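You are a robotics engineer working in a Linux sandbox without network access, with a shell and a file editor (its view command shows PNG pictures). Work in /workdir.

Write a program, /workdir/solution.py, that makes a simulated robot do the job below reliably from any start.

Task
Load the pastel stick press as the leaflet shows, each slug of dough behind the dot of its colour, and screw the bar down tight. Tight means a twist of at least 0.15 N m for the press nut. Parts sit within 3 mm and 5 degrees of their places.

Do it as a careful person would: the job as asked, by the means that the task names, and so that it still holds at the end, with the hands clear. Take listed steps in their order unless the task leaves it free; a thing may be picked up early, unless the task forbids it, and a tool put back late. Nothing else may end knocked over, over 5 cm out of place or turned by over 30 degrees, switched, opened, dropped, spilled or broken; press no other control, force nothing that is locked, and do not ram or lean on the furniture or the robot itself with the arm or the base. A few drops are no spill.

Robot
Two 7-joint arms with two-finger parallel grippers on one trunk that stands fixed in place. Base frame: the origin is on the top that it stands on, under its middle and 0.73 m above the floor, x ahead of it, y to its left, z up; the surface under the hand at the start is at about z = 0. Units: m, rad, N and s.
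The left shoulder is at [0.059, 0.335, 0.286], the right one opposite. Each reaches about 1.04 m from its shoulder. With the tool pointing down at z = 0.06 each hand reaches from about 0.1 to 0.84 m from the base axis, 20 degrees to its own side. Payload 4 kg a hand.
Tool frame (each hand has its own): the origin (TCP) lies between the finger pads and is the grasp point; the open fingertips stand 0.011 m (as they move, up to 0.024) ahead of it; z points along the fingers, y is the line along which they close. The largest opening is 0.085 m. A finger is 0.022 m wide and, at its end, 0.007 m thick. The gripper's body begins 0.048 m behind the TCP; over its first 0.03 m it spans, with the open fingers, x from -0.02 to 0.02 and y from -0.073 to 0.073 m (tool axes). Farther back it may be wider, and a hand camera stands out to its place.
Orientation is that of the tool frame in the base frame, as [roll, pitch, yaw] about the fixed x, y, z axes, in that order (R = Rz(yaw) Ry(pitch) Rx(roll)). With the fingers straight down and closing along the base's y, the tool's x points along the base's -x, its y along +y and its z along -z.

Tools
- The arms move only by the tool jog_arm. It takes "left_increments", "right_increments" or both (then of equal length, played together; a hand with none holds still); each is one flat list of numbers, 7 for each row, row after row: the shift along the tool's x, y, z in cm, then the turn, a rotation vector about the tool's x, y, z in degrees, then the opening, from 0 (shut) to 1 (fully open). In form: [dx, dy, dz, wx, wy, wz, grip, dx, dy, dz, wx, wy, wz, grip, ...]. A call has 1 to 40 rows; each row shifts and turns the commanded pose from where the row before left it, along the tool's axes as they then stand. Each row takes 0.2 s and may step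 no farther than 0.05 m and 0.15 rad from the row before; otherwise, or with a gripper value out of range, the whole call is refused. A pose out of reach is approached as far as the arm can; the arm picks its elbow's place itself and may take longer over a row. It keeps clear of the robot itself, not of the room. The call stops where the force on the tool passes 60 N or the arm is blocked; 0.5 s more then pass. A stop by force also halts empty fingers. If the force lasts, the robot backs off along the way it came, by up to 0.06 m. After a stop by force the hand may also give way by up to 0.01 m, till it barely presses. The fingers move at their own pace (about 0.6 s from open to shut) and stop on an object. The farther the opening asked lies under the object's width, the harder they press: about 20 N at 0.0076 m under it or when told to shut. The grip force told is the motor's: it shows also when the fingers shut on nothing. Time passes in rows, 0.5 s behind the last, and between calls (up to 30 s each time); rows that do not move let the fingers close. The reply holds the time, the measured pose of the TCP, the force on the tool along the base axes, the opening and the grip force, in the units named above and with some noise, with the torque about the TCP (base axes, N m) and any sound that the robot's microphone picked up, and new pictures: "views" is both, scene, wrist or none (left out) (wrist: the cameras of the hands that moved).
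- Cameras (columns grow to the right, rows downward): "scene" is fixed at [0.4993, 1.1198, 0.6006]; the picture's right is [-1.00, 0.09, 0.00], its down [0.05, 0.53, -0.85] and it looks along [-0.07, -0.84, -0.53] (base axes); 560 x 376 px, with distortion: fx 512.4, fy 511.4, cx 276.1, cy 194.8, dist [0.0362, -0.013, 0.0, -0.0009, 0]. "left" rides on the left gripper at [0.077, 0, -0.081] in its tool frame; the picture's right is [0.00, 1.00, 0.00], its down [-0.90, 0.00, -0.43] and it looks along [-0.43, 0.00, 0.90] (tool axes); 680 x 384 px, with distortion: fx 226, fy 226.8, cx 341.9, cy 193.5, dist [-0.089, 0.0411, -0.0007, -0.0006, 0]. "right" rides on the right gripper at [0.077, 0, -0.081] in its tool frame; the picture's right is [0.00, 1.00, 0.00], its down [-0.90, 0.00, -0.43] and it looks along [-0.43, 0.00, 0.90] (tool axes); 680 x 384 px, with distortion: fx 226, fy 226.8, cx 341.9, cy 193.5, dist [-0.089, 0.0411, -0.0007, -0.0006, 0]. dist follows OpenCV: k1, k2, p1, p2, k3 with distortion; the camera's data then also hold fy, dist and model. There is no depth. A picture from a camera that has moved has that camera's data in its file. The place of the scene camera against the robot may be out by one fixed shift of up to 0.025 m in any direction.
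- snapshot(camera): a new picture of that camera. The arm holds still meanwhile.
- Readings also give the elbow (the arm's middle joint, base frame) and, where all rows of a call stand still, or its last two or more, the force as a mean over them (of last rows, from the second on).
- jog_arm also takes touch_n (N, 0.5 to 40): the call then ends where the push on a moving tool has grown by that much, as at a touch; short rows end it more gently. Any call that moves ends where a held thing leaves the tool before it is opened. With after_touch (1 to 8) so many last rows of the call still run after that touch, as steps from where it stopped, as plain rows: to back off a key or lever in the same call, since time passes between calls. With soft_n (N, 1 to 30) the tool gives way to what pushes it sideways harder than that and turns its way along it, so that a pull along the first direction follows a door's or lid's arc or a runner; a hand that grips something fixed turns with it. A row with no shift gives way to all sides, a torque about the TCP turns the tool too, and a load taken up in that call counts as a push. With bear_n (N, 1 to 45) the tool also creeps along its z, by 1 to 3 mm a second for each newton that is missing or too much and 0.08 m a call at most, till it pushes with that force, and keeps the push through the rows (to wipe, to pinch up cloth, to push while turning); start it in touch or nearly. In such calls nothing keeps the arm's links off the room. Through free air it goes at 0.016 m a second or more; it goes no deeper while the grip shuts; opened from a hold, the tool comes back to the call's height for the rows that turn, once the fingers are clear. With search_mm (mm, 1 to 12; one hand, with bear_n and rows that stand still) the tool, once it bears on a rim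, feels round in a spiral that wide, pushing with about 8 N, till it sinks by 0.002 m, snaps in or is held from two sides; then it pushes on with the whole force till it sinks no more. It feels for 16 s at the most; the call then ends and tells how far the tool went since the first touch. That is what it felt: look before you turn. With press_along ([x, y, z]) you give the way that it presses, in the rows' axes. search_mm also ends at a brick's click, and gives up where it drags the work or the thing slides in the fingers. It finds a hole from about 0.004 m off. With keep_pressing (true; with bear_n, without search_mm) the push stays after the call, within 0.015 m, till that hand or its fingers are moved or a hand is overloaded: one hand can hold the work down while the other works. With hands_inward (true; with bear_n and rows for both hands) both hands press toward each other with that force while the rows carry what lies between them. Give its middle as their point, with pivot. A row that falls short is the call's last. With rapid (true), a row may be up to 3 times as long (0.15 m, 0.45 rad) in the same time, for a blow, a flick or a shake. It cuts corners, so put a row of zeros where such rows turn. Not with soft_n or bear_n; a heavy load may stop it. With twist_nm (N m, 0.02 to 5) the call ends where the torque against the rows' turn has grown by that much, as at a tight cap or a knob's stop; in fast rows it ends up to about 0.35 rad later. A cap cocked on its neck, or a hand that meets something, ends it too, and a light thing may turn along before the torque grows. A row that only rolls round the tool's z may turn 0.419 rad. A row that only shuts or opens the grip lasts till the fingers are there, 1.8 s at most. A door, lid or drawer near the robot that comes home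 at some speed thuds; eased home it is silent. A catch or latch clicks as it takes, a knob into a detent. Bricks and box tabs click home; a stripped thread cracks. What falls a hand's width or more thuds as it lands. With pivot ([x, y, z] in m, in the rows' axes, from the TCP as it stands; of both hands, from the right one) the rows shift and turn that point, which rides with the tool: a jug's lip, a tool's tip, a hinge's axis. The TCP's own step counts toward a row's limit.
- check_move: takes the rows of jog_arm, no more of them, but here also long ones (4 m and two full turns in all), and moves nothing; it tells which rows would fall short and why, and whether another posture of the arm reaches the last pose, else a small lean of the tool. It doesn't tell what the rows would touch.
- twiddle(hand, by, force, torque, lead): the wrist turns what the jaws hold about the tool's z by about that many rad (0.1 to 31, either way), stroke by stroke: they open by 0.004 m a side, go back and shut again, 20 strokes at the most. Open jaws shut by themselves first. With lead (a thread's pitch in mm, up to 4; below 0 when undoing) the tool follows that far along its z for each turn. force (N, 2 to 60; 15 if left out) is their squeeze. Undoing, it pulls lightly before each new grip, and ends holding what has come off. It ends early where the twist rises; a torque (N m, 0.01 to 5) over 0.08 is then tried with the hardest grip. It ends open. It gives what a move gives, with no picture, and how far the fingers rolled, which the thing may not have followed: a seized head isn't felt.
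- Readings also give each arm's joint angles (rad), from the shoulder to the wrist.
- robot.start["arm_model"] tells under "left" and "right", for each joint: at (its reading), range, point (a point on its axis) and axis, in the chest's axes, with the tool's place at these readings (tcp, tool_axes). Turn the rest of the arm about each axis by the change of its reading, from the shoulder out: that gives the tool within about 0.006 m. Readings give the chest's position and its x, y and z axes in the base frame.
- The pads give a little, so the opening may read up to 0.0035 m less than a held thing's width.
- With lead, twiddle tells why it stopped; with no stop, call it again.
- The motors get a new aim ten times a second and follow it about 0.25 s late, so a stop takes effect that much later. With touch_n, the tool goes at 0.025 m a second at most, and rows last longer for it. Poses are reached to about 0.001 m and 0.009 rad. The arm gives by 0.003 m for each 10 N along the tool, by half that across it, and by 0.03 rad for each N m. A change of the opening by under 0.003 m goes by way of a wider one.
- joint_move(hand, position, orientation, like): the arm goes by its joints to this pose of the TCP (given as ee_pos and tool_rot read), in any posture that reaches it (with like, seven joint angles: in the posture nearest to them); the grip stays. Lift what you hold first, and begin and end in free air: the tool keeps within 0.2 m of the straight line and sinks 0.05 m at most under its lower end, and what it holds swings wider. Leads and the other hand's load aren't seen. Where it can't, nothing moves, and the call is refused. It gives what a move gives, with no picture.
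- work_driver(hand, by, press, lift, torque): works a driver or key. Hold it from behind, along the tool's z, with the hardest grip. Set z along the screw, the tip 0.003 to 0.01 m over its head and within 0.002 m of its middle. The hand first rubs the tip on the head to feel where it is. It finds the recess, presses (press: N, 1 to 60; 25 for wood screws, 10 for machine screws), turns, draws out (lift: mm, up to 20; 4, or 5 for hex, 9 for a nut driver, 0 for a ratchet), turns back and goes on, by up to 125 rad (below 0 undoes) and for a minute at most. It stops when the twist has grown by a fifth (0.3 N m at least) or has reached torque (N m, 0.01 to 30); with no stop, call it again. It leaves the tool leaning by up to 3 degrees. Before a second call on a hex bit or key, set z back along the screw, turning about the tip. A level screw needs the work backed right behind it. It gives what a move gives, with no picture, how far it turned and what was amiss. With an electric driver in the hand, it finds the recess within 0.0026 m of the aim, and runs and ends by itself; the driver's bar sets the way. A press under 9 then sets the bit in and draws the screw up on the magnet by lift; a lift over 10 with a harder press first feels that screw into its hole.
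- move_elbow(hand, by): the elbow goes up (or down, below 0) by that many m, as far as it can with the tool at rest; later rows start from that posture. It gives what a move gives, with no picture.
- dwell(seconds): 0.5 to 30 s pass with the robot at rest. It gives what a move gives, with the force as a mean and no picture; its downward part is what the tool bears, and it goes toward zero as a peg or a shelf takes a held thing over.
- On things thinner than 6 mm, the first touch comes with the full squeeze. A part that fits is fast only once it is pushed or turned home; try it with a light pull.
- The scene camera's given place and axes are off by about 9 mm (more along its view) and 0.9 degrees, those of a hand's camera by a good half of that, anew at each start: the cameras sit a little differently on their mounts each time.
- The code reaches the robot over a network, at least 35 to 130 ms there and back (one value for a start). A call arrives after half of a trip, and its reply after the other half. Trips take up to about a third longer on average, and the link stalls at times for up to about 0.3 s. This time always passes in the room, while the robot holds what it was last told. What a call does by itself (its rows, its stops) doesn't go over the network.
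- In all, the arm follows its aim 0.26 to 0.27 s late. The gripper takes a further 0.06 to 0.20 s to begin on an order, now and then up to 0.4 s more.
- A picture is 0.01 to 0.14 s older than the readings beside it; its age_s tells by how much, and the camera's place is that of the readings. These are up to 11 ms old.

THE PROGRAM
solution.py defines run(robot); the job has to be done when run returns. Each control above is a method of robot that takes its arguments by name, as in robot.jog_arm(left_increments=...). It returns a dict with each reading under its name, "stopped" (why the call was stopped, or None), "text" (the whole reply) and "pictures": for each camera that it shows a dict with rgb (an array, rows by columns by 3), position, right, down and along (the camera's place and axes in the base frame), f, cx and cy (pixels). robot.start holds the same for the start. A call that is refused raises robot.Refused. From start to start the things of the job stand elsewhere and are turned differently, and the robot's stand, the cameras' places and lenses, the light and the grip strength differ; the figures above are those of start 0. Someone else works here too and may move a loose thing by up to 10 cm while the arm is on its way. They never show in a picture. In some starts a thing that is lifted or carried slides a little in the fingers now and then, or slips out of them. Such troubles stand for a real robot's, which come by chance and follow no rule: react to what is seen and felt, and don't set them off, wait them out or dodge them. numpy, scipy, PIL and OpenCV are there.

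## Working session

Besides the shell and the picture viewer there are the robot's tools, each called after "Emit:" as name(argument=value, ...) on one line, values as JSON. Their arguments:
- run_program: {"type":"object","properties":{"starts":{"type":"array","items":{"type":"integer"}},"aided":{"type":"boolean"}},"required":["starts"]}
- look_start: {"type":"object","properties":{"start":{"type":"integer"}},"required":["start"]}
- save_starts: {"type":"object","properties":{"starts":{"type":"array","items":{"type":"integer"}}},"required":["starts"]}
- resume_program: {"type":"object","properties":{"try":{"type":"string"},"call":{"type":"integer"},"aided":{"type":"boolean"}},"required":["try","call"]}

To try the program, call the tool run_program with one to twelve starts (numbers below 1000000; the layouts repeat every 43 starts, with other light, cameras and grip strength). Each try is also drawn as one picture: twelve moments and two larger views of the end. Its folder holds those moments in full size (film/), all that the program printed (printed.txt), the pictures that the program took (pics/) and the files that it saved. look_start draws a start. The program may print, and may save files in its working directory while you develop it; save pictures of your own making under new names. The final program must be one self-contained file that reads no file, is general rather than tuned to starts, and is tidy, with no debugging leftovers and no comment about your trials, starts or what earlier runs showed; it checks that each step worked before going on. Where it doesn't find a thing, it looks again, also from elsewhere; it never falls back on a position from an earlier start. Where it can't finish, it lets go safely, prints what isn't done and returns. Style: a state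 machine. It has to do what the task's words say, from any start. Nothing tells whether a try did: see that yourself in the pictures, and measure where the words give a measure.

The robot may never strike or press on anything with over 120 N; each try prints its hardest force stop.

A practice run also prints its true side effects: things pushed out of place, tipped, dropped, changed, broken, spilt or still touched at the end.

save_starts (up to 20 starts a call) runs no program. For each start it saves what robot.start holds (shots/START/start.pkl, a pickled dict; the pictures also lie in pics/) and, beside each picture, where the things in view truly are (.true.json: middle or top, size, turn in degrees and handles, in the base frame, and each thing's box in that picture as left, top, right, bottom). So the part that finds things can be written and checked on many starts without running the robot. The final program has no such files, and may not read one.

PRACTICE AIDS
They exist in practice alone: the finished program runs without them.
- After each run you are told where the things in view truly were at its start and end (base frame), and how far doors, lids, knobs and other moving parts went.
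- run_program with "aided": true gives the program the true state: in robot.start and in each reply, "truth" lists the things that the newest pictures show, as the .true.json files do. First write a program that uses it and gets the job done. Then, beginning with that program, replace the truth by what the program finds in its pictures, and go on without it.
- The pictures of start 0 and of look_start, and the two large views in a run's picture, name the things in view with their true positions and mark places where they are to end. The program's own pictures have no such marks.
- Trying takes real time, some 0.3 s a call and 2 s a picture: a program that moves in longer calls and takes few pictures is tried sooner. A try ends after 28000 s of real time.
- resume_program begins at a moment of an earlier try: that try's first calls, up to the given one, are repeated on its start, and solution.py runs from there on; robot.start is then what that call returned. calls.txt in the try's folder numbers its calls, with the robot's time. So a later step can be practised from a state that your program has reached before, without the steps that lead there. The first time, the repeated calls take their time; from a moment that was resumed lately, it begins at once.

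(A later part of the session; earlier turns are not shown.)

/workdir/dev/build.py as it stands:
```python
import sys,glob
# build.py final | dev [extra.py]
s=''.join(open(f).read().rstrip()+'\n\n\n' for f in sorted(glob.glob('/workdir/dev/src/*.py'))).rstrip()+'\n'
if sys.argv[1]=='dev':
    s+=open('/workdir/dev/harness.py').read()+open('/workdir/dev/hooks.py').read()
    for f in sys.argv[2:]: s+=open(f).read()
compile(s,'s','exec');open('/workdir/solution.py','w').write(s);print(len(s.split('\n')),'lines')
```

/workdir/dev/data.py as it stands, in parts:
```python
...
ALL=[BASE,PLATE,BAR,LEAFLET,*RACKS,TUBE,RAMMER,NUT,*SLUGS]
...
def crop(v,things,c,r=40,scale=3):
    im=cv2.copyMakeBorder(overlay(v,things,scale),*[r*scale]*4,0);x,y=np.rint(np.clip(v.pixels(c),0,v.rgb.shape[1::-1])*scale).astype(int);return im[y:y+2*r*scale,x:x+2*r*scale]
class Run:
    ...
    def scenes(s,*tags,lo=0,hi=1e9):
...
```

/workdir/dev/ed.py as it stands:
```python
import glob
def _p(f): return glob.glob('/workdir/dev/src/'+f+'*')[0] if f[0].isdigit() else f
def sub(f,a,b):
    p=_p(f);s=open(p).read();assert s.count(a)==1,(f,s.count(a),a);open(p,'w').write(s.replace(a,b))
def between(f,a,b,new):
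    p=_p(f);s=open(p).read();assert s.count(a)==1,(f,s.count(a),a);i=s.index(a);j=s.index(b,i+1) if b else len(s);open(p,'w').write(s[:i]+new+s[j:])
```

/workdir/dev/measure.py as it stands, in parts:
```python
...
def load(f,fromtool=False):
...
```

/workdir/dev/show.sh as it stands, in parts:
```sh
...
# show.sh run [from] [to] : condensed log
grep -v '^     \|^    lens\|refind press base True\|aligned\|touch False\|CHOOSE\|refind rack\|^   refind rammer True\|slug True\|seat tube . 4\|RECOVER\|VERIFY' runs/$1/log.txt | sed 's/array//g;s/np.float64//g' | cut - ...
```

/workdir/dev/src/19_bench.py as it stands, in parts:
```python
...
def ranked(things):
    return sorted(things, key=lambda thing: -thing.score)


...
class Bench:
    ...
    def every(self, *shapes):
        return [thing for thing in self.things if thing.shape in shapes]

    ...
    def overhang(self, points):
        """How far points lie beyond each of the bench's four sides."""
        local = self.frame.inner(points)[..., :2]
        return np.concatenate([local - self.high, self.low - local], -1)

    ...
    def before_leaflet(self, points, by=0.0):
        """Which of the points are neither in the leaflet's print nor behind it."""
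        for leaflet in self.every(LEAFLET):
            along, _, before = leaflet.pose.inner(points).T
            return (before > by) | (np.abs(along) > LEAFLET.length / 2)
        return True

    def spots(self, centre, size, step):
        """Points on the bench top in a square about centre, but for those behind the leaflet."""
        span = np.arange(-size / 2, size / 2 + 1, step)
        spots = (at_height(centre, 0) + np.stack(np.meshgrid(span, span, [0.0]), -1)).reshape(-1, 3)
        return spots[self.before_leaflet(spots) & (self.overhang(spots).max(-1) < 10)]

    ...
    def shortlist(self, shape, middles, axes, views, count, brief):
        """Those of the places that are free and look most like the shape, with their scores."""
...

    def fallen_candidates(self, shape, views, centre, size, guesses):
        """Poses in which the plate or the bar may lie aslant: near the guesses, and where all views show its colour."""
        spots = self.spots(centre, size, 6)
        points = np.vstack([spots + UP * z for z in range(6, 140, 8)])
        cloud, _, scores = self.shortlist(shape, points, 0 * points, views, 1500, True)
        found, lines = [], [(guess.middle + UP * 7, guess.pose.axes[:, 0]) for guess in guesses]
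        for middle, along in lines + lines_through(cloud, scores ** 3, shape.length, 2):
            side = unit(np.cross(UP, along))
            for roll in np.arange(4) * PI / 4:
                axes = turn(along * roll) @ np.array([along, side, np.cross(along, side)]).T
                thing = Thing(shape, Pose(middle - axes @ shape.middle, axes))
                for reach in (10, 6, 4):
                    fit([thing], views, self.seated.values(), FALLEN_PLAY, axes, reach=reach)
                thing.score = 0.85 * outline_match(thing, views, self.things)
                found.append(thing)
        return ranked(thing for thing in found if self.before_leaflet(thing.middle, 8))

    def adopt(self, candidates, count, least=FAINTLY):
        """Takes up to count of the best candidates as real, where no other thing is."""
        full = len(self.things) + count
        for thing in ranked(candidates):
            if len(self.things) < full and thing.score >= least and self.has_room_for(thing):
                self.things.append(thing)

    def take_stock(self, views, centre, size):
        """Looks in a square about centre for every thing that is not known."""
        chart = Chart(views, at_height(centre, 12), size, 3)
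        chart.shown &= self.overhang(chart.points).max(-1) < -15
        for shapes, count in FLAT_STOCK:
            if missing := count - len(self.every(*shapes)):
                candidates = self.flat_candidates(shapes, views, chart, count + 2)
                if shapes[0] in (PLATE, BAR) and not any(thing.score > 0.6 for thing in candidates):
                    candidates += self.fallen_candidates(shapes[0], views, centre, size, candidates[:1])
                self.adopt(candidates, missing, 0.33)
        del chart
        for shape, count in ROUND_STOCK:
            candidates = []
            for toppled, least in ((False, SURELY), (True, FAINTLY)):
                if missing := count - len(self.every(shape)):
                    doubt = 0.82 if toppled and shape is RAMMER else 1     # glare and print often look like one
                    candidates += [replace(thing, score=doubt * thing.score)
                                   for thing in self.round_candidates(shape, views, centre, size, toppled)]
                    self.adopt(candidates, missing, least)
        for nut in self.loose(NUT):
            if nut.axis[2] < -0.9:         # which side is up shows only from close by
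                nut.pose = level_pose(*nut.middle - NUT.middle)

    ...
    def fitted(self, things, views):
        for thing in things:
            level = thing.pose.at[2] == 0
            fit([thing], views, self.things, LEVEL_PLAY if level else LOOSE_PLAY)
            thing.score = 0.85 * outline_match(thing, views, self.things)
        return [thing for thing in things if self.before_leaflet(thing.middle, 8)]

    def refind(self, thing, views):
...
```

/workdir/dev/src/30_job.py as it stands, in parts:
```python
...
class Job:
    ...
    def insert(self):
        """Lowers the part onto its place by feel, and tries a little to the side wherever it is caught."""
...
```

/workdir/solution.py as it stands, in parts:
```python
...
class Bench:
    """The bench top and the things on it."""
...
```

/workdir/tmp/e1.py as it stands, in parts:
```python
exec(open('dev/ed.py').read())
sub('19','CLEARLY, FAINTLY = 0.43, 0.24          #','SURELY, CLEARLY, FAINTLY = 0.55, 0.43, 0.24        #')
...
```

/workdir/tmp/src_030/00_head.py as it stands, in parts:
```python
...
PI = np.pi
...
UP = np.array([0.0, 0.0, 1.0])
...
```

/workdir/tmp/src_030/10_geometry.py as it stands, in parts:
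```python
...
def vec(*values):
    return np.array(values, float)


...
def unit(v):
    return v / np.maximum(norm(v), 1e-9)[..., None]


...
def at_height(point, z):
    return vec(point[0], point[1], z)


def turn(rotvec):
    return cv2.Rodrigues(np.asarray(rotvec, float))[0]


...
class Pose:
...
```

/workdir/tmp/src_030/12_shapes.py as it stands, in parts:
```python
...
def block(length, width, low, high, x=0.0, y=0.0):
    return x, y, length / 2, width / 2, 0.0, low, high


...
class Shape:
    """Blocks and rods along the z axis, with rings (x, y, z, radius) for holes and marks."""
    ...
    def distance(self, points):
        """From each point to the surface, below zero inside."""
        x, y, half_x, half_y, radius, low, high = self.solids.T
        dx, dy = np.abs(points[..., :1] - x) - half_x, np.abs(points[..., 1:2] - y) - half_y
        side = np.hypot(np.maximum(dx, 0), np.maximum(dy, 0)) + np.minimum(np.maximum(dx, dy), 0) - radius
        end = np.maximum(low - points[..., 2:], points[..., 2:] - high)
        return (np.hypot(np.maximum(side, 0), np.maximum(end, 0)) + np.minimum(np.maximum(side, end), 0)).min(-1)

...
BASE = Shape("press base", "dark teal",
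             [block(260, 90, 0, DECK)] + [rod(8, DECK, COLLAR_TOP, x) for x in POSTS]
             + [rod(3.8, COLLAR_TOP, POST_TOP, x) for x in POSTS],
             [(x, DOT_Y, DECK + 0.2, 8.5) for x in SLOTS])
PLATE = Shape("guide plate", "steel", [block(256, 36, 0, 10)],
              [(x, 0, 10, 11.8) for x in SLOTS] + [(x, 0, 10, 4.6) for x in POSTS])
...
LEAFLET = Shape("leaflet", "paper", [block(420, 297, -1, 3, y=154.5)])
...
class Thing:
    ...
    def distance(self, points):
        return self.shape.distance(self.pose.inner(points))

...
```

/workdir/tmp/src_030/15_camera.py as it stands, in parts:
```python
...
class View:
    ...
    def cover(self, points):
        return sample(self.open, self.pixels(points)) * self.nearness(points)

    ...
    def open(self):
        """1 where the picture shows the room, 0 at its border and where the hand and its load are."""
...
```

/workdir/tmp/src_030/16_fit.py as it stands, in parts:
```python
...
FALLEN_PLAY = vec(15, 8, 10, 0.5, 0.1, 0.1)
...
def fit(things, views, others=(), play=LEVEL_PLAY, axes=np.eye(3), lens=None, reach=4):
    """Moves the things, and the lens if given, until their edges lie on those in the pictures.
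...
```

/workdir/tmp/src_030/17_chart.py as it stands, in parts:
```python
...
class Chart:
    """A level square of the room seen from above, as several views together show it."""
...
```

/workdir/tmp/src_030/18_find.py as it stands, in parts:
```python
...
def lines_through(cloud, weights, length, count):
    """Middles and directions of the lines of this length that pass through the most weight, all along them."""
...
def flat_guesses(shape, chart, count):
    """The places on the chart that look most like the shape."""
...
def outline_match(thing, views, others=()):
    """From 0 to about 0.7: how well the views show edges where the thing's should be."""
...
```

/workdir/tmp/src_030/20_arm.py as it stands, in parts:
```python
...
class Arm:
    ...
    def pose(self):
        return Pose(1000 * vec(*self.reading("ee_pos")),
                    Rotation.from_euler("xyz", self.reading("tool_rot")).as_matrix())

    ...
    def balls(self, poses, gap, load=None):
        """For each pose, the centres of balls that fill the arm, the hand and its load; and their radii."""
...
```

View /workdir/tmp/a.png

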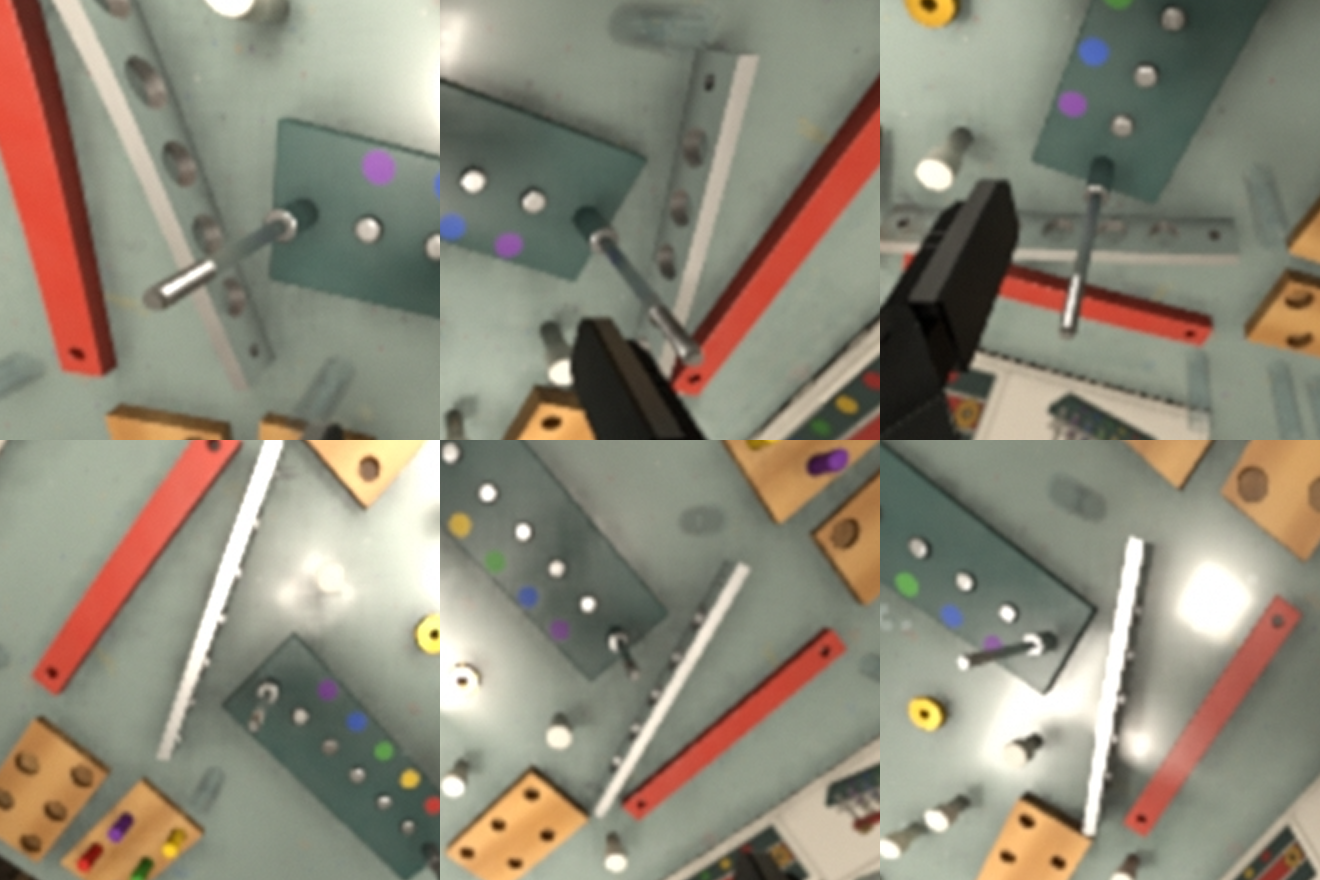

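```bash
cd /workdir; cat dev/src/17_chart.py; grep -v '^ *[-0-9 .]*$' dev/src/18_find.py | cut -c1-170
```

```text
# ---------------------------------------------------------------- finding things

class Chart:
    """A level square of the room seen from above, as several views together show it."""

    def __init__(self, views, centre, size, cell=2.0):
        span = np.arange(-size / 2, size / 2 + 0.1, cell)
        self.views, self.cell = views, cell
        self.points = centre + np.stack(np.meshgrid(span, span, [0.0]), -1)[:, :, 0]
        self.pixels = [view.pixels(self.points).astype(np.float32) for view in views]
        self.shown = np.array([sample(view.open, pixels) > 0.99 for view, pixels in zip(views, self.pixels)])

    @cached_property
    def tones(self):
        """The median over the views, which is free of glare and of things at other heights."""
        stack = np.array([sample(view.tones, pixels) for view, pixels in zip(self.views, self.pixels)])
        stack[~self.shown] = 9.0
        return np.take_along_axis(np.sort(stack, 0), np.maximum(self.shown.sum(0) - 1, 0)[None, ..., None] // 2, 0)[0]

    @cached_property
    def grain(self):
        """The direction across the edges on which the views agree, as cosine and sine of twice its angle."""
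        total, weights = 0.0, 0.5
        for view, pixels, shown in zip(self.views, self.pixels, self.shown):
            across = np.sqrt(sample(view.grain, pixels).view(np.complex64)).view(np.float32)
            y, x = ((slope * across).sum(-1) for slope in np.gradient(pixels, axis=(0, 1)))
            weight = shown * view.nearness(self.points)
            total += np.dstack([x * x - y * y, 2 * x * y]) * (weight * (across ** 2).sum(-1) / (x * x + y * y + 1e-9))[..., None]
            weights += weight
        return np.float32(total / weights[..., None])

    def gather(self, image, offsets, weights=1.0):
        """For each cell, the mean of the image at these offsets from it, times their weights."""
        cells = np.rint(offsets[:, 1::-1] / self.cell).astype(int)
        half = np.abs(cells).max()
        kernel = np.zeros((2 * half + 1,) * 2, np.float32)
        np.add.at(kernel, tuple((cells + half).T), weights / len(cells))
        return cv2.filter2D(np.float32(image), -1, kernel, borderType=cv2.BORDER_CONSTANT)


HUES = {"red": (0.95, -0.07, 0.3), "yellow": (0.09, -1.15, 0.25), "green": (-0.64, -0.72, 0.25),
        "blue": (-0.45, 0.64, 0.25), "purple": (0.43, 0.74, 0.25), "brass": (0.14, -0.77, 0.17),
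        "wood": (0.17, -0.4, 0.12), "steel": (-0.02, -0.03, 0.08), "paper": (-0.02, -0.05, 0.07),
        "dark teal": (-0.3, 0.0, 0.1), "bench": (-0.17, -0.02, 0.06)}        # redness, blueness, tolerance
# A small network that tells the faint edge of clear plastic from other edges. Each row is one unit:
# its weights for the traits that edge_traits gives, its bias, and its weight in the answer.
VEIL_NET = np.float32([
    [   0,   15,   16,    0,  -43,  -19,    0,    7,   13,    4,   -8,   -5,  -10,   49,   23,  -24,  -32],
    [  -3,   17,   -2,   42,   -3,   17,  -34,    1,    5,   18,   11,   -8,    4,    7,   -4,   -5,   20],
    [  -1,   12,   -1,   -4,   13,   -6,   -4,  -32,    8,   16,    1,   -4,    7,   29,   49,   12,   17],
    [  -4,   13,   36,   -5,   -2,   70,    3,   18,   29,    2,    9,    4,   -6,  -10,  -16,   -9,   30],
    [  -3,  -31,   -3,   15,  -28,   -5,   -7,    5,   -1,  -10,  -16,   -6,  -18,  -38,    5,   35,   22],
    [  -5,  -26,    3,  -23,   16,  -30,   21,   -1,   -4,  -25,  -17,    9,    0,  -12,    5,   47,  -26],
    [   1,  -41,  -41,   15,   -6,   19,   -9,   -3,  -10,   11,  -16,  -33,   16,    5,    5,   -6,  -30],
    [  -1,    4,    6,   -4,  -10,    6,    4,   -3,  -13,    1,    7,  -17,   -9,  -37,   85,   18,   31],
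    [   1,   18,   11,    9,   12,    9,    6,  -19,  -29,   29,  -19,  -11,  -30,   -1,   12,  -34,  -23],
    [   5,   -9,   -3,   33,  -16,   16,   -2,   -6,    1,  -22,   -9,   -3,   21,  -45,   30,    4,   28],
    [  -1,   16,   -1,    6,   72,   -4,   -3,   -4,    5,   -1,  -39,    0,    7,  -11,   -3,   15,   33],
    [   3,    7,  -57,   -2,   -8,   11,   -1,    9,    1,   -2,    5,   -9,    0,  -18,   92,   -1,   41],
    [  -9,   -7,    7,   10,   40,  -21,  -40,   -6,    0,   -4,    3,   -5,   -5,    7,    7,   24,  -18],
    [  -2,    2,   -6,   -4,   27,  -73,    1,    0,    0,    0,   15,  -30,   10,   -2,   21,    5,   27],
    [  -2,    3,   23,   -2,   -4,   79,   -2,    4,   20,    6,    3,  -36,   -5,   -3,  -28,   26,  -32],
    [   3,   16,   -6,   -9,   -5,    7,    2,   -2,   -6,    8,   11,  -14,   60,    0,    9,   48,  -27],
    [   0,  -14,   -3,   -3,  -21,   10,    2,   -8,   -4,    1,    8,   -1,   -8,  -64,   85,   -5,  -49],
    [   3,   12,   12,   -4,   14,   38,    3,    8,    3,  -29,  -28,  -18,  -12,  -26,   42,   33,  -34],
    [  -2,   23,  -13,    2,   69,  -26,   -1,   -9,   12,    7,   -4,  -24,   11,  -25,   -3,  -21,  -41],
    [   7,    0,  -61,    0,   -6,   -7,   -3,   -1,    2,   -3,   -5,   -1,   -5,    1,   84,  -22,  -49],
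    [   2,   -1,  -17,    6,  -17,   13,   -8,    5,   18,    0,    9,  -36,   32,   33,   -8,  -15,   29],
    [  -3,   16,   -2,   32,   10,   45,  -11,   22,   10,    2,    3,   13,   -5,  -10,   -8,   26,  -22],
    [   2,  -18,   -4,  -12,  -53,    3,    7,   -4,    0,   -9,  -37,    1,  -15,   -4,   48,   -1,   37],
    [   0,    0,    0,    0,    0,    0,    0,    0,    0,    0,    0,    0,    0,    0,    0,   20,   40]]) / 20
def likeness(tones, colour):
    """From 0 to 1: how like the colour the tones are. A strong colour may show stronger still."""
    redness, blueness, tolerance = HUES[colour]
    hues = tones[..., 1:]
    if (strength := float(np.hypot(redness, blueness))) > 0.6:
        hues = hues * (strength / np.maximum(norm(hues), strength))[..., None]
    return np.exp(-((hues[..., 0] - redness) ** 2 + (hues[..., 1] - blueness) ** 2) / (2 * tolerance ** 2))
def edge_traits(view, pixels, outward):
    """How the tones step across an edge at each pixel, how unevenly they do so along it, and the tones inside."""
    across, along = np.float32([-4, -1, 1, 4])[:, None, None, None], np.float32([-4.5, -1.5, 1.5, 4.5])[:, None, None]
    tones = sample(view.tones, pixels + along * outward[:, ::-1] * np.float32([1, -1]) + across * outward)
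    steps = np.diff(tones, axis=0)
    means = steps.mean(1)
    unevenness = np.abs(steps[1] - means[1]).mean(0)
    return np.hstack([*np.arcsinh(means * np.float32([100, 50, 50])) / 2, np.arcsinh(200 * unevenness) / 2,
                      (tones[0].mean(0) - BENCH_TONE) * np.float32([2, 6, 6])])
def veil_match(view, points, directions, outward):
    """For each point, from 0 to 1: how much it looks like the edge of a clear thing; and whether it shows."""
    pixels = view.pixels(points)
    shown = sample(view.open, pixels) > 0.99
    points, pixels, match = points[shown], pixels[shown], np.zeros(shown.shape)
    if len(points):
        normals = unit(view.pixels(points + directions[shown]) - pixels)[:, ::-1] * np.float32([1, -1])
        normals *= np.sign((normals * (view.pixels(points + outward[shown]) - pixels)).sum(-1, keepdims=True))
        units = np.maximum(edge_traits(view, pixels, normals) @ VEIL_NET[:, :-2].T + VEIL_NET[:, -2], 0)
        match[shown] = 0.5 + 0.5 * np.tanh(units @ VEIL_NET[:, -1] / 3)
    return match, shown
def facing(middles, axes, view):
    """Of rods at these places: the directions to their side and to their near face, as the view has them."""
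    side = unit(np.cross(axes, np.float32(view.eye.at) - middles))
    return side, np.cross(side, axes)
def tube_outline(middles, axes, view, brief):
    """Points on the two sides and, unless brief, the two ends of each tube, their directions and their ways out."""
    middles, axes = np.float32(middles[:, None]), np.float32(axes[:, None])
    side, near = facing(middles, axes, view)
    spread = np.float32([0] if brief else [-0.75, -0.25, 0.25, 0.75])[:, None]
    radius, half = float(TUBE.width / 2), float(TUBE.height / 2)
    pieces = [(middles + way * radius * side + spread * half * axes, axes, way * side) for way in (-1, 1)]
    for way in () if brief else (-1, 1):
        end = middles + way * half * axes
        out = near * np.sign(way * (axes * (end - np.float32(view.eye.at))).sum(-1, keepdims=True))
        pieces.append((end + radius * (np.sin(spread) * side + np.cos(spread) * out),
                       np.cos(spread) * side - np.sin(spread) * out, way * axes))
    return np.stack([np.broadcast_arrays(*piece) for piece in pieces], 1)
def round_evidence(shape, middles, axes, view, brief):
    """For a round part at each of many places: how well each of its traits matches the view, and how much shows."""
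    if shape.clear:
        match, shown = veil_match(view, *tube_outline(middles, axes, view, brief))
        return match.sum(-1) / np.maximum(shown.sum(-1), 1), shown.mean(-1)
    if brief:
        pixels = view.pixels(np.float32([middles, middles + np.abs(axes[:, 2:]) * UP * shape.height / 2]))
        return likeness(sample(view.tones, pixels), shape.colour).max(0)[None], sample(view.open, pixels[:1])
    middles, axes = np.float32(middles[:, None]), np.float32(axes[:, None])
    side, near = facing(middles, axes, view)
    near *= np.sign((axes * (view.eye.at - middles)).sum(-1, keepdims=True))
    heights = vec(0.15, 0.33, 0.5, 0.72, 0.88) * shape.height
    radii = np.float32(shape.radius(heights))[:, None]
    spine = middles + np.float32(heights - shape.height / 2)[:, None] * axes
    half = np.float32(shape.height / 2) * axes
    def tones(points):
        return sample(view.tones, view.pixels(points))
    (left, shown_left), (right, shown_right) = (view.edge_match(spine + way * radii * side, axes) for way in (-1, 1))
    outline = (0.3 * np.minimum(left, right) + 0.12 * (left + right)).mean(1)
    cos, sin = (np.float32(f(vec(50, 75, 105, 130) * DEG))[:, None] for f in (np.cos, np.sin))
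    for end, radius, out in ((middles - half, radii[0], near), (middles + half, radii[-1], -near)):
        outline += 0.23 * view.edge_match(end + radius * (cos * side + sin * out), cos * out - sin * side)[0].mean(1)
    colour = sum(likeness(tones(spine + way * radii * side), shape.colour) for way in (-0.55, 0.55)).mean(1) / 2
    if shape.colour == "steel":
        beside = np.minimum(*(tones(spine + way * (radii + 5) * side) for way in (-1, 1)))
        gleam = tones(np.concatenate([spine, middles + half], 1))[..., 0].max(1) - beside[..., 0].mean(1)
        colour *= np.clip(0.5 + 3 * gleam, 0.2, 1.2)
    return np.array([outline, colour]), (shown_left * shown_right).mean(1)
def resemblance(shape, middles, axes, views, screens=(), brief=False):
    """From 0 to about 0.8: how well the views agree on a round part at each of these places."""
    traits, total = 0.0, 0.3
    for view in views:
        evidence, shown = round_evidence(shape, middles, axes, view, brief)
        weight = shown * view.nearness(middles)
        for screen in screens:
            weight *= ~screen.hides(middles, view.eye.at)
        traits, total = traits + weight * evidence, total + weight
    score = np.prod(np.maximum(traits, 0) / total, 0) ** (1 / len(traits))
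    return score ** 1.4 if shape.clear else score
def peaks(places, scores, count, apart):
    """The indices of the best scores whose places lie apart."""
    scores, chosen = scores.copy(), []
    while len(chosen) < count and scores.max(initial=0) > 0:
        chosen.append(scores.argmax())
        scores[norm(places - places[chosen[-1]]) < apart] = 0
    return chosen
def climb(shape, middles, axes, views, screens, loose):
    """Round parts at the best-looking places near these; only loose ones may rise and tilt."""
    dice, each = np.random.default_rng(0), np.arange(len(middles))
    for size in (4, 3, 3, 2, 1, 0.5) if loose else (2, 0.7):
        steps = dice.normal(0, size, (160 if loose else 40, 6)) * (1, 1, loose, loose, loose, loose)
        steps[0] = 0
        middles, axes = middles[:, None] + steps[:, :3], unit(axes[:, None] + steps[:, 3:] / 20)
        scores = resemblance(shape, middles.reshape(-1, 3), axes.reshape(-1, 3), views, screens).reshape(len(each), -1)
        middles, axes = middles[each, scores.argmax(1)], axes[each, scores.argmax(1)]
    return [Thing(shape, Pose(middle - axis * shape.height / 2, turn(turn_between(UP, axis + 1e-6))), score)
            for middle, axis, score in zip(middles, axes, scores.max(1))]
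def lines_through(cloud, weights, length, count):
    """Middles and directions of the lines of this length that pass through the most weight, all along them."""
    starts, ends = cloud[np.random.default_rng(0).choice(len(cloud), (2, 1500), p=(weights + 1e-9) / (weights + 1e-9).sum())]
    lines, totals = [], []
    for start, along in zip(starts, unit(ends - starts + 1e-3)):
        marks = (cloud - start) @ along
        near = (norm(cloud - start - marks[:, None] * along) < 13) & (np.abs(marks) < length)
        stretches = np.bincount((16 + 16 * marks[near] / length).astype(int), weights[near], 32)
        sums = np.convolve(np.sqrt(stretches), np.ones(16), "valid")
        lines.append((start + along * length * (sums.argmax() - 8) / 16, along))
        totals.append(sums.max())
    return [lines[i] for i in peaks(np.array([middle for middle, _ in lines]), np.array(totals), count, 60)]
def patch(length, width, y=0.0):
    return np.array([(a, y + b, 0) for a in np.linspace(-length / 2, length / 2, 2 + int(length / 4))
                     for b in np.linspace(-width / 2, width / 2, 2 + int(width / 4))])
def flat_pattern(shape):
    """What a flat thing shows on a chart: its edges, and where it has and has not its colours."""
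    if shape is LEAFLET:
        return (line_edge(vec(-210, 0, 0), vec(210, 0, 0)),
                [(["paper"], patch(420, 40, 30), 1.0), (["paper"], patch(420, 20, -20), -1.0),
                 (["paper"], np.vstack([patch(30, 20, 10) + (x, 0, 0) for x in (-240, 240)]), -0.4)])
    edges = shape.creases[np.abs(shape.creases[:, 2] - shape.solids[0, 6]) < 1]
    face = patch(shape.length - 8, shape.width - 8)
    if shape is BASE:
        dots = np.vstack([patch(6, 6, DOT_Y) + (x, 0, 0) for x in SLOTS])
        return edges, [([shape.colour], face, 0.4), ([slug.colour for slug in SLUGS], dots, 0.8),
                       ([slug.colour for slug in SLUGS], dots + (PITCH / 2, 0, 0), -0.8)]
    return edges, [([shape.colour], face, 1.0)]
def flat_guesses(shape, chart, count):
    """The places on the chart that look most like the shape."""
    edges, paint = flat_pattern(shape)
    hues = [sum(likeness(chart.tones, colour) for colour in colours) for colours, _, _ in paint]
    best, best_yaw = np.zeros((2, *chart.points.shape[:2]))
    for yaw in np.arange(0, 180 if shape in (PLATE, BAR) else 360, 1000 / shape.length) * DEG:
        spin, angles = yawed(yaw).T, 2 * (bearing(edges[:, 3:]) + yaw)
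        outline = -sum(chart.gather(chart.grain[..., i], edges[:, :3] @ spin, f(angles)) for i, f in enumerate((np.cos, np.sin)))
        colour = sum(chart.gather(hue, points @ spin, weight) for hue, (_, points, weight) in zip(hues, paint))
        scores = np.sqrt(np.maximum(outline, 0) * np.maximum(colour, 0))
        best, best_yaw = np.maximum(best, scores), np.where(scores > best, yaw, best_yaw)
    places = chart.points.reshape(-1, 3)
    lean = Pose(vec(0, 0, 0), turn(vec(PI / 2 - LEAFLET_LEAN if shape is LEAFLET else 0, 0, 0)))
    return [Thing(shape, level_pose(*places[i, :2], 0, best_yaw.flat[i]) @ lean, best.flat[i])
            for i in peaks(places, best.ravel(), count, min(shape.width * 0.8, 64) if shape is not LEAFLET else 12)]
def outline_match(thing, views, others=()):
    """From 0 to about 0.7: how well the views show edges where the thing's should be."""
    if thing.shape.clear:
        return resemblance(thing.shape, thing.middle[None], thing.axis[None], views)[0]
    match, total = 0.0, 10.0
    for view in views:
        edges = visible_edges(thing, view, others)
        weight = view.nearness(thing.middle)
        match += weight * view.edge_match(thing.pose.outer(edges[:, :3]), edges[:, 3:] @ thing.pose.axes.T)[0].sum()
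        total += weight * len(edges)
    return match / total
```

```bash
cd /workdir; cat > tmp/e.py <<'EOF'
exec(open('dev/ed.py').read())
between('19','    def fallen_candidates(','    def adopt(','''    def chart(self, views, centre, size):
        """A chart of the bench top alone."""
        chart = Chart(views, centre, size, 3)
        chart.shown &= self.overhang(chart.points).max(-1) < -15
        return chart

    def fallen_lines(self, shape, views, centre, size):
        """Middles and directions for the plate or the bar: where its edge shows, and where all views show its colour."""
        edge = Shape(shape.name, shape.colour, [block(shape.length, shape.height, 0, shape.width)])
        guesses = flat_guesses(edge, self.chart(views, at_height(centre, edge.height + 2), size), 8)
        lines = [(guess.middle, guess.pose.axes[:, 0]) for guess in guesses if self.before_leaflet(guess.middle, 20)]
        points = np.vstack([self.spots(centre, size, 6) + UP * z for z in range(6, 140, 8)])
        cloud, _, scores = self.shortlist(shape, points, 0 * points, views, 1500, True)
        return lines[:2] + lines_through(cloud, scores ** 3, shape.length, 2)

    def fallen_candidates(self, shape, views, centre, size, guesses):
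        """Poses in which the plate or the bar may lie aslant or on edge, near the guesses or elsewhere."""
        found, lines = [], [(guess.middle + UP * 7, guess.pose.axes[:, 0]) for guess in guesses]
        for middle, along in lines + self.fallen_lines(shape, views, centre, size):
            side = unit(np.cross(UP, along))
            for roll in np.arange(4) * PI / 4:
                axes = turn(along * roll) @ np.array([along, side, np.cross(along, side)]).T
                thing = Thing(shape, Pose(middle - axes @ shape.middle, axes))
                for reach in (10, 6, 4):
                    fit([thing], views, self.seated.values(), FALLEN_PLAY, axes, reach=reach)
                thing.score = 0.85 * outline_match(thing, views, self.things)
                found.append(thing)
        return ranked(filter(self.carries, found))

    def carries(self, thing):
        """Whether the thing is over the bench top, and is not a picture on the leaflet."""
        return self.before_leaflet(thing.middle, 8) and self.overhang(thing.middle).max() < -15

''')
sub('19','''        chart = Chart(views, at_height(centre, 12), size, 3)
        chart.shown &= self.overhang(chart.points).max(-1) < -15
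        for shapes''','''        chart = self.chart(views, at_height(centre, 12), size)
        for shapes''')
sub('19','''        return [thing for thing in things if self.before_leaflet(thing.middle, 8)]
''','''        return list(filter(self.carries, things))
''')
EOF
python3 tmp/e.py; cat dev/par.sh
cat > tmp/a.py <<'EOF'
import sys,time;sys.path.insert(0,'dev')
from data import *
R=Run('032_start1')
for o in R.scenes('stock',lo=60):
    b=o.bench;c=np.mean([t.middle for t in b.every(BASE,LEAFLET)],0);t=time.time()
    L=b.fallen_lines(PLATE,o.views,c,1200)
    C=b.fallen_candidates(PLATE,o.views,c,1200,[])
    print(o.n,[l[0].round() for l in L],[(x.middle.round(1),x.axis,round(x.score,2)) for x in C[:3]],round(time.time()-t))
EOF
python3 tmp/a.py | sed 's/array//g;s/np.float64//g'
```

```text
export OMP_NUM_THREADS=1 OPENBLAS_NUM_THREADS=1; python3 $1 0 > /tmp/0 2>&1 & python3 $1 1 >/tmp/1 2>&1; wait; cat /tmp/0 /tmp/1
69 [([432., 268.,  18.]), ([426., 256.,  18.]), ([890., 124.,  24.]), ([856., 144.,  71.])] [(([430.9, 265.2,  18.7]), ([ 0.9 , -0.44, -0.02]), (0.4)), (([424.1, 251.9,  18.9]), ([ 0.9 , -0.44, -0.03]), (0.38)), (([430. , 250.1,  15.8]), ([ 0.85, -0.42, -0.31]), (0.33))] 17
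88 [([432., 268.,  18.]), ([426., 256.,  18.]), ([892., 194.,  79.]), ([ 501., -251.,   30.])] [(([431.8, 264.9,  17.7]), ([ 0.9 , -0.44,  0.  ]), (0.43)), (([425.8, 251.2,  17.4]), ([ 0.9 , -0.44,  0.02]), (0.39)), (([893. , 194.7,  79.1]), ([ 0.41, -0.87,  0.27]), (0.32))] 16
112 [([432., 268.,  18.]), ([426., 256.,  18.]), ([946., 246.,  76.]), ([907., 279., 110.])] [(([431.6, 264.9,  18. ]), ([ 0.9 , -0.44, -0.  ]), (0.43)), (([425.7, 252.7,  18.1]), ([ 0.9 , -0.44, -0.  ]), (0.39)), (([429.8, 250.4,  16.7]), ([ 0.85, -0.42, -0.31]), (0.26))] 16
130 [([432., 267.,  18.]), ([426., 255.,  18.]), ([ 500., -161.,   91.]), ([850., 181.,  84.])] [(([431. , 265.2,  18.6]), ([ 0.9 , -0.44, -0.02]), (0.39)), (([424.3, 253.7,  19. ]), ([ 0.9 , -0.43, -0.08]), (0.39)), (([ 495.7, -165.3,   88.1]), ([ 0.52, -0.41,  0.75]), (0.36))] 16
151 [([432., 268.,  18.]), ([426., 256.,  18.]), ([ 501., -235.,   41.]), ([ 516., -192.,   93.])] [(([431.2, 265.4,  18.6]), ([ 0.9 , -0.44, -0.02]), (0.47)), (([424.9, 252.7,  18.7]), ([ 0.9 , -0.44, -0.03]), (0.43)), (([435.2, 263.1,  17.4]), ([ 0.85, -0.41, -0.34]), (0.29))] 16
168 [([432., 268.,  18.]), ([426., 256.,  18.]), ([889., 278.,  81.]), ([837., 296., 125.])] [(([432.2, 265.1,  17.5]), ([ 0.9 , -0.43, -0.  ]), (0.43)), (([423. , 245.9,  17.4]), ([ 0.9 , -0.44, -0.  ]), (0.38)), (([434.9, 262. ,  17.2]), ([ 0.84, -0.41, -0.34]), (0.32))] 17
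```

```bash
cd /workdir; cat > tmp/e.py <<'EOF'
exec(open('dev/ed.py').read())
between('19','    def carries(','    def adopt(','''    def carries(self, thing):
        """Whether the thing rests on the bench or on something there, and is not a picture on the leaflet."""
        core = thing.balls[:, :3]
        gap = min([core[:, 2].min()] + [other.distance(core).min() for other in self.things])
        return gap < 20 and self.before_leaflet(thing.middle, 8) and self.overhang(thing.middle).max() < 0

''')
EOF
python3 tmp/e.py
cat > tmp/a.py <<'EOF'
import sys,time;sys.path.insert(0,'dev')
from data import *
R=Run('032_start1')
o=next(R.scenes('stock',lo=140))
b=o.bench;c=vec(430,265,18)
C=b.fallen_candidates(PLATE,o.views,c,420,[])
print([(x.middle.round(1),x.axis,round(x.score,2)) for x in C[:3]])
V=sorted(o.views,key=lambda v:-v.cover(c))[:6]
ims=[crop(v,C[:1],c,70,3) for v in V]
cv2.imwrite('tmp/a.png',np.vstack([np.hstack(ims[i:i+3]) for i in range(0,6,3)])[...,::-1])
EOF
python3 tmp/a.py
```

```text
[(array([431.2, 265.4,  18.6]), array([ 0.9 , -0.44, -0.02]), np.float64(0.47)), (array([431.2, 265.4,  18.6]), array([ 0.9 , -0.44, -0.02]), np.float64(0.47)), (array([439.9, 261.4,  26.4]), array([-0.71,  0.35, -0.62]), np.float64(0.4))]
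```

View /workdir/tmp/a.png

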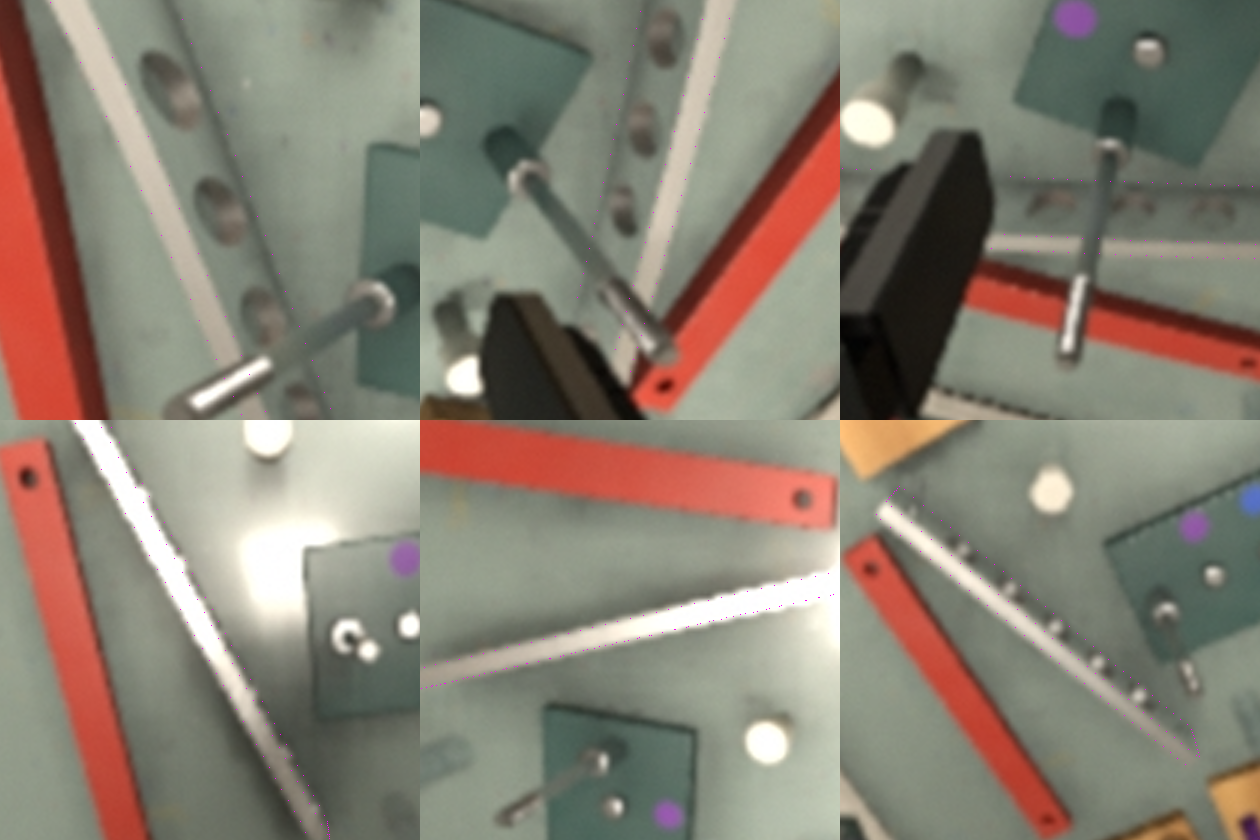

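```bash
cd /workdir; cat > tmp/a.py <<'EOF'
import sys,time;sys.path.insert(0,'dev')
from data import *
for n in sorted(os.path.basename(d) for d in glob.glob('runs/0[23][0269]_*')):
    if n<'026' or not os.path.exists(f'runs/{n}/snap.pkl'): continue
    f=open(f'runs/{n}/snap.pkl','rb');seen=set();worst=-999
    while True:
        try: d=pickle.load(f)
        except Exception: break
        T=[Thing(ALL[t[0]],Pose(t[1],t[2]),t[3]) for t in d['things']]
        b=Bench([vec(59,335,286),vec(59,-335,286)]);b.frame=Pose(vec(0,0,0),d['outline'][0]);b.low,b.high=d['outline'][1:]
        if d['tag']!='refind' or d['index'] is None: continue
        for t in [T[d['index']]]+[x for x in T if x.shape is LEAFLET]:
            if not t.shape.round:
                b.things=[x for x in T if x is not t];worst=max(worst,b.overhang(t.middle).max())
                if t.shape is not LEAFLET and not b.carries(t): seen.add((t.shape.name[:3],)+tuple(int(x) for x in t.middle.round()))
    print(n[:3],n[9:],round(worst),sorted(seen)[:4] or '',end='; ')
EOF
python3 tmp/a.py; echo; python3 dev/build.py final; awk 'length>120' solution.py | wc -l; python3 -m pyflakes solution.py 2>&1 | head -3
python3 - <<'EOF'
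import re,ast,collections
s=open('/workdir/solution.py').read();c=collections.Counter(re.findall(r'[A-Za-z_]\w*',s));t=ast.parse(s)
for n in ast.walk(t):
    if isinstance(n,(ast.FunctionDef,ast.ClassDef)) and c[n.name]<2: print('def',n.name)
    if isinstance(n,ast.Name) and isinstance(n.ctx,ast.Store) and c[n.id]<2: print('var',n.id)
    if isinstance(n,ast.Attribute) and isinstance(n.ctx,ast.Store) and c[n.attr]<2: print('attr',n.attr)
    if isinstance(n,ast.alias) and c[n.asname or n.name]<2: print('import',n.name)
    if isinstance(n,ast.FunctionDef):
        L=collections.Counter(x.id for x in ast.walk(n) if isinstance(x,ast.Name) and isinstance(x.ctx,ast.Load))
        for x in [a.arg for a in n.args.args]+[x.id for x in ast.walk(n) if isinstance(x,ast.Name) and isinstance(x.ctx,ast.Store)]:
            if not L[x] and x not in('_',): print('local',n.name,x)
EOF
```

```text
026 24 -100 ; 026 29 -104 ; 026 33 -101 ; 026 34 -94 ; 026 36 -99 ; 026 37 -93 ; 026 38 -105 ; 026 40 -89 ; 029 101 -95 ; 029 102 -96 ; 029 104 -101 ; 029 106 -97 ; 029 112 -103 ; 029 90 -99 ; 029 97 -102 ; 029 99 -103 ; 030 113 -98 ; 030 114 -103 ; 030 118 -89 ; 030 121 -103 ; 030 125 -93 ; 030 127 -102 ; 030 128 -85 ; 030 99 -102 ; 032 1 -60 ; 032 12 -118 ; 032 21 -173 ; 032 24 -93 ; 032 36 -115 ; 032 5 -79 ; 032 9 -150 ; 
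2157 lines
38
python3.13: No module named pyflakes
def __matmul__
local flat_candidates self
def prepare
def choose
def search
def locate
def pick
def insert
def verify
def screw
def inspect
def retire
```

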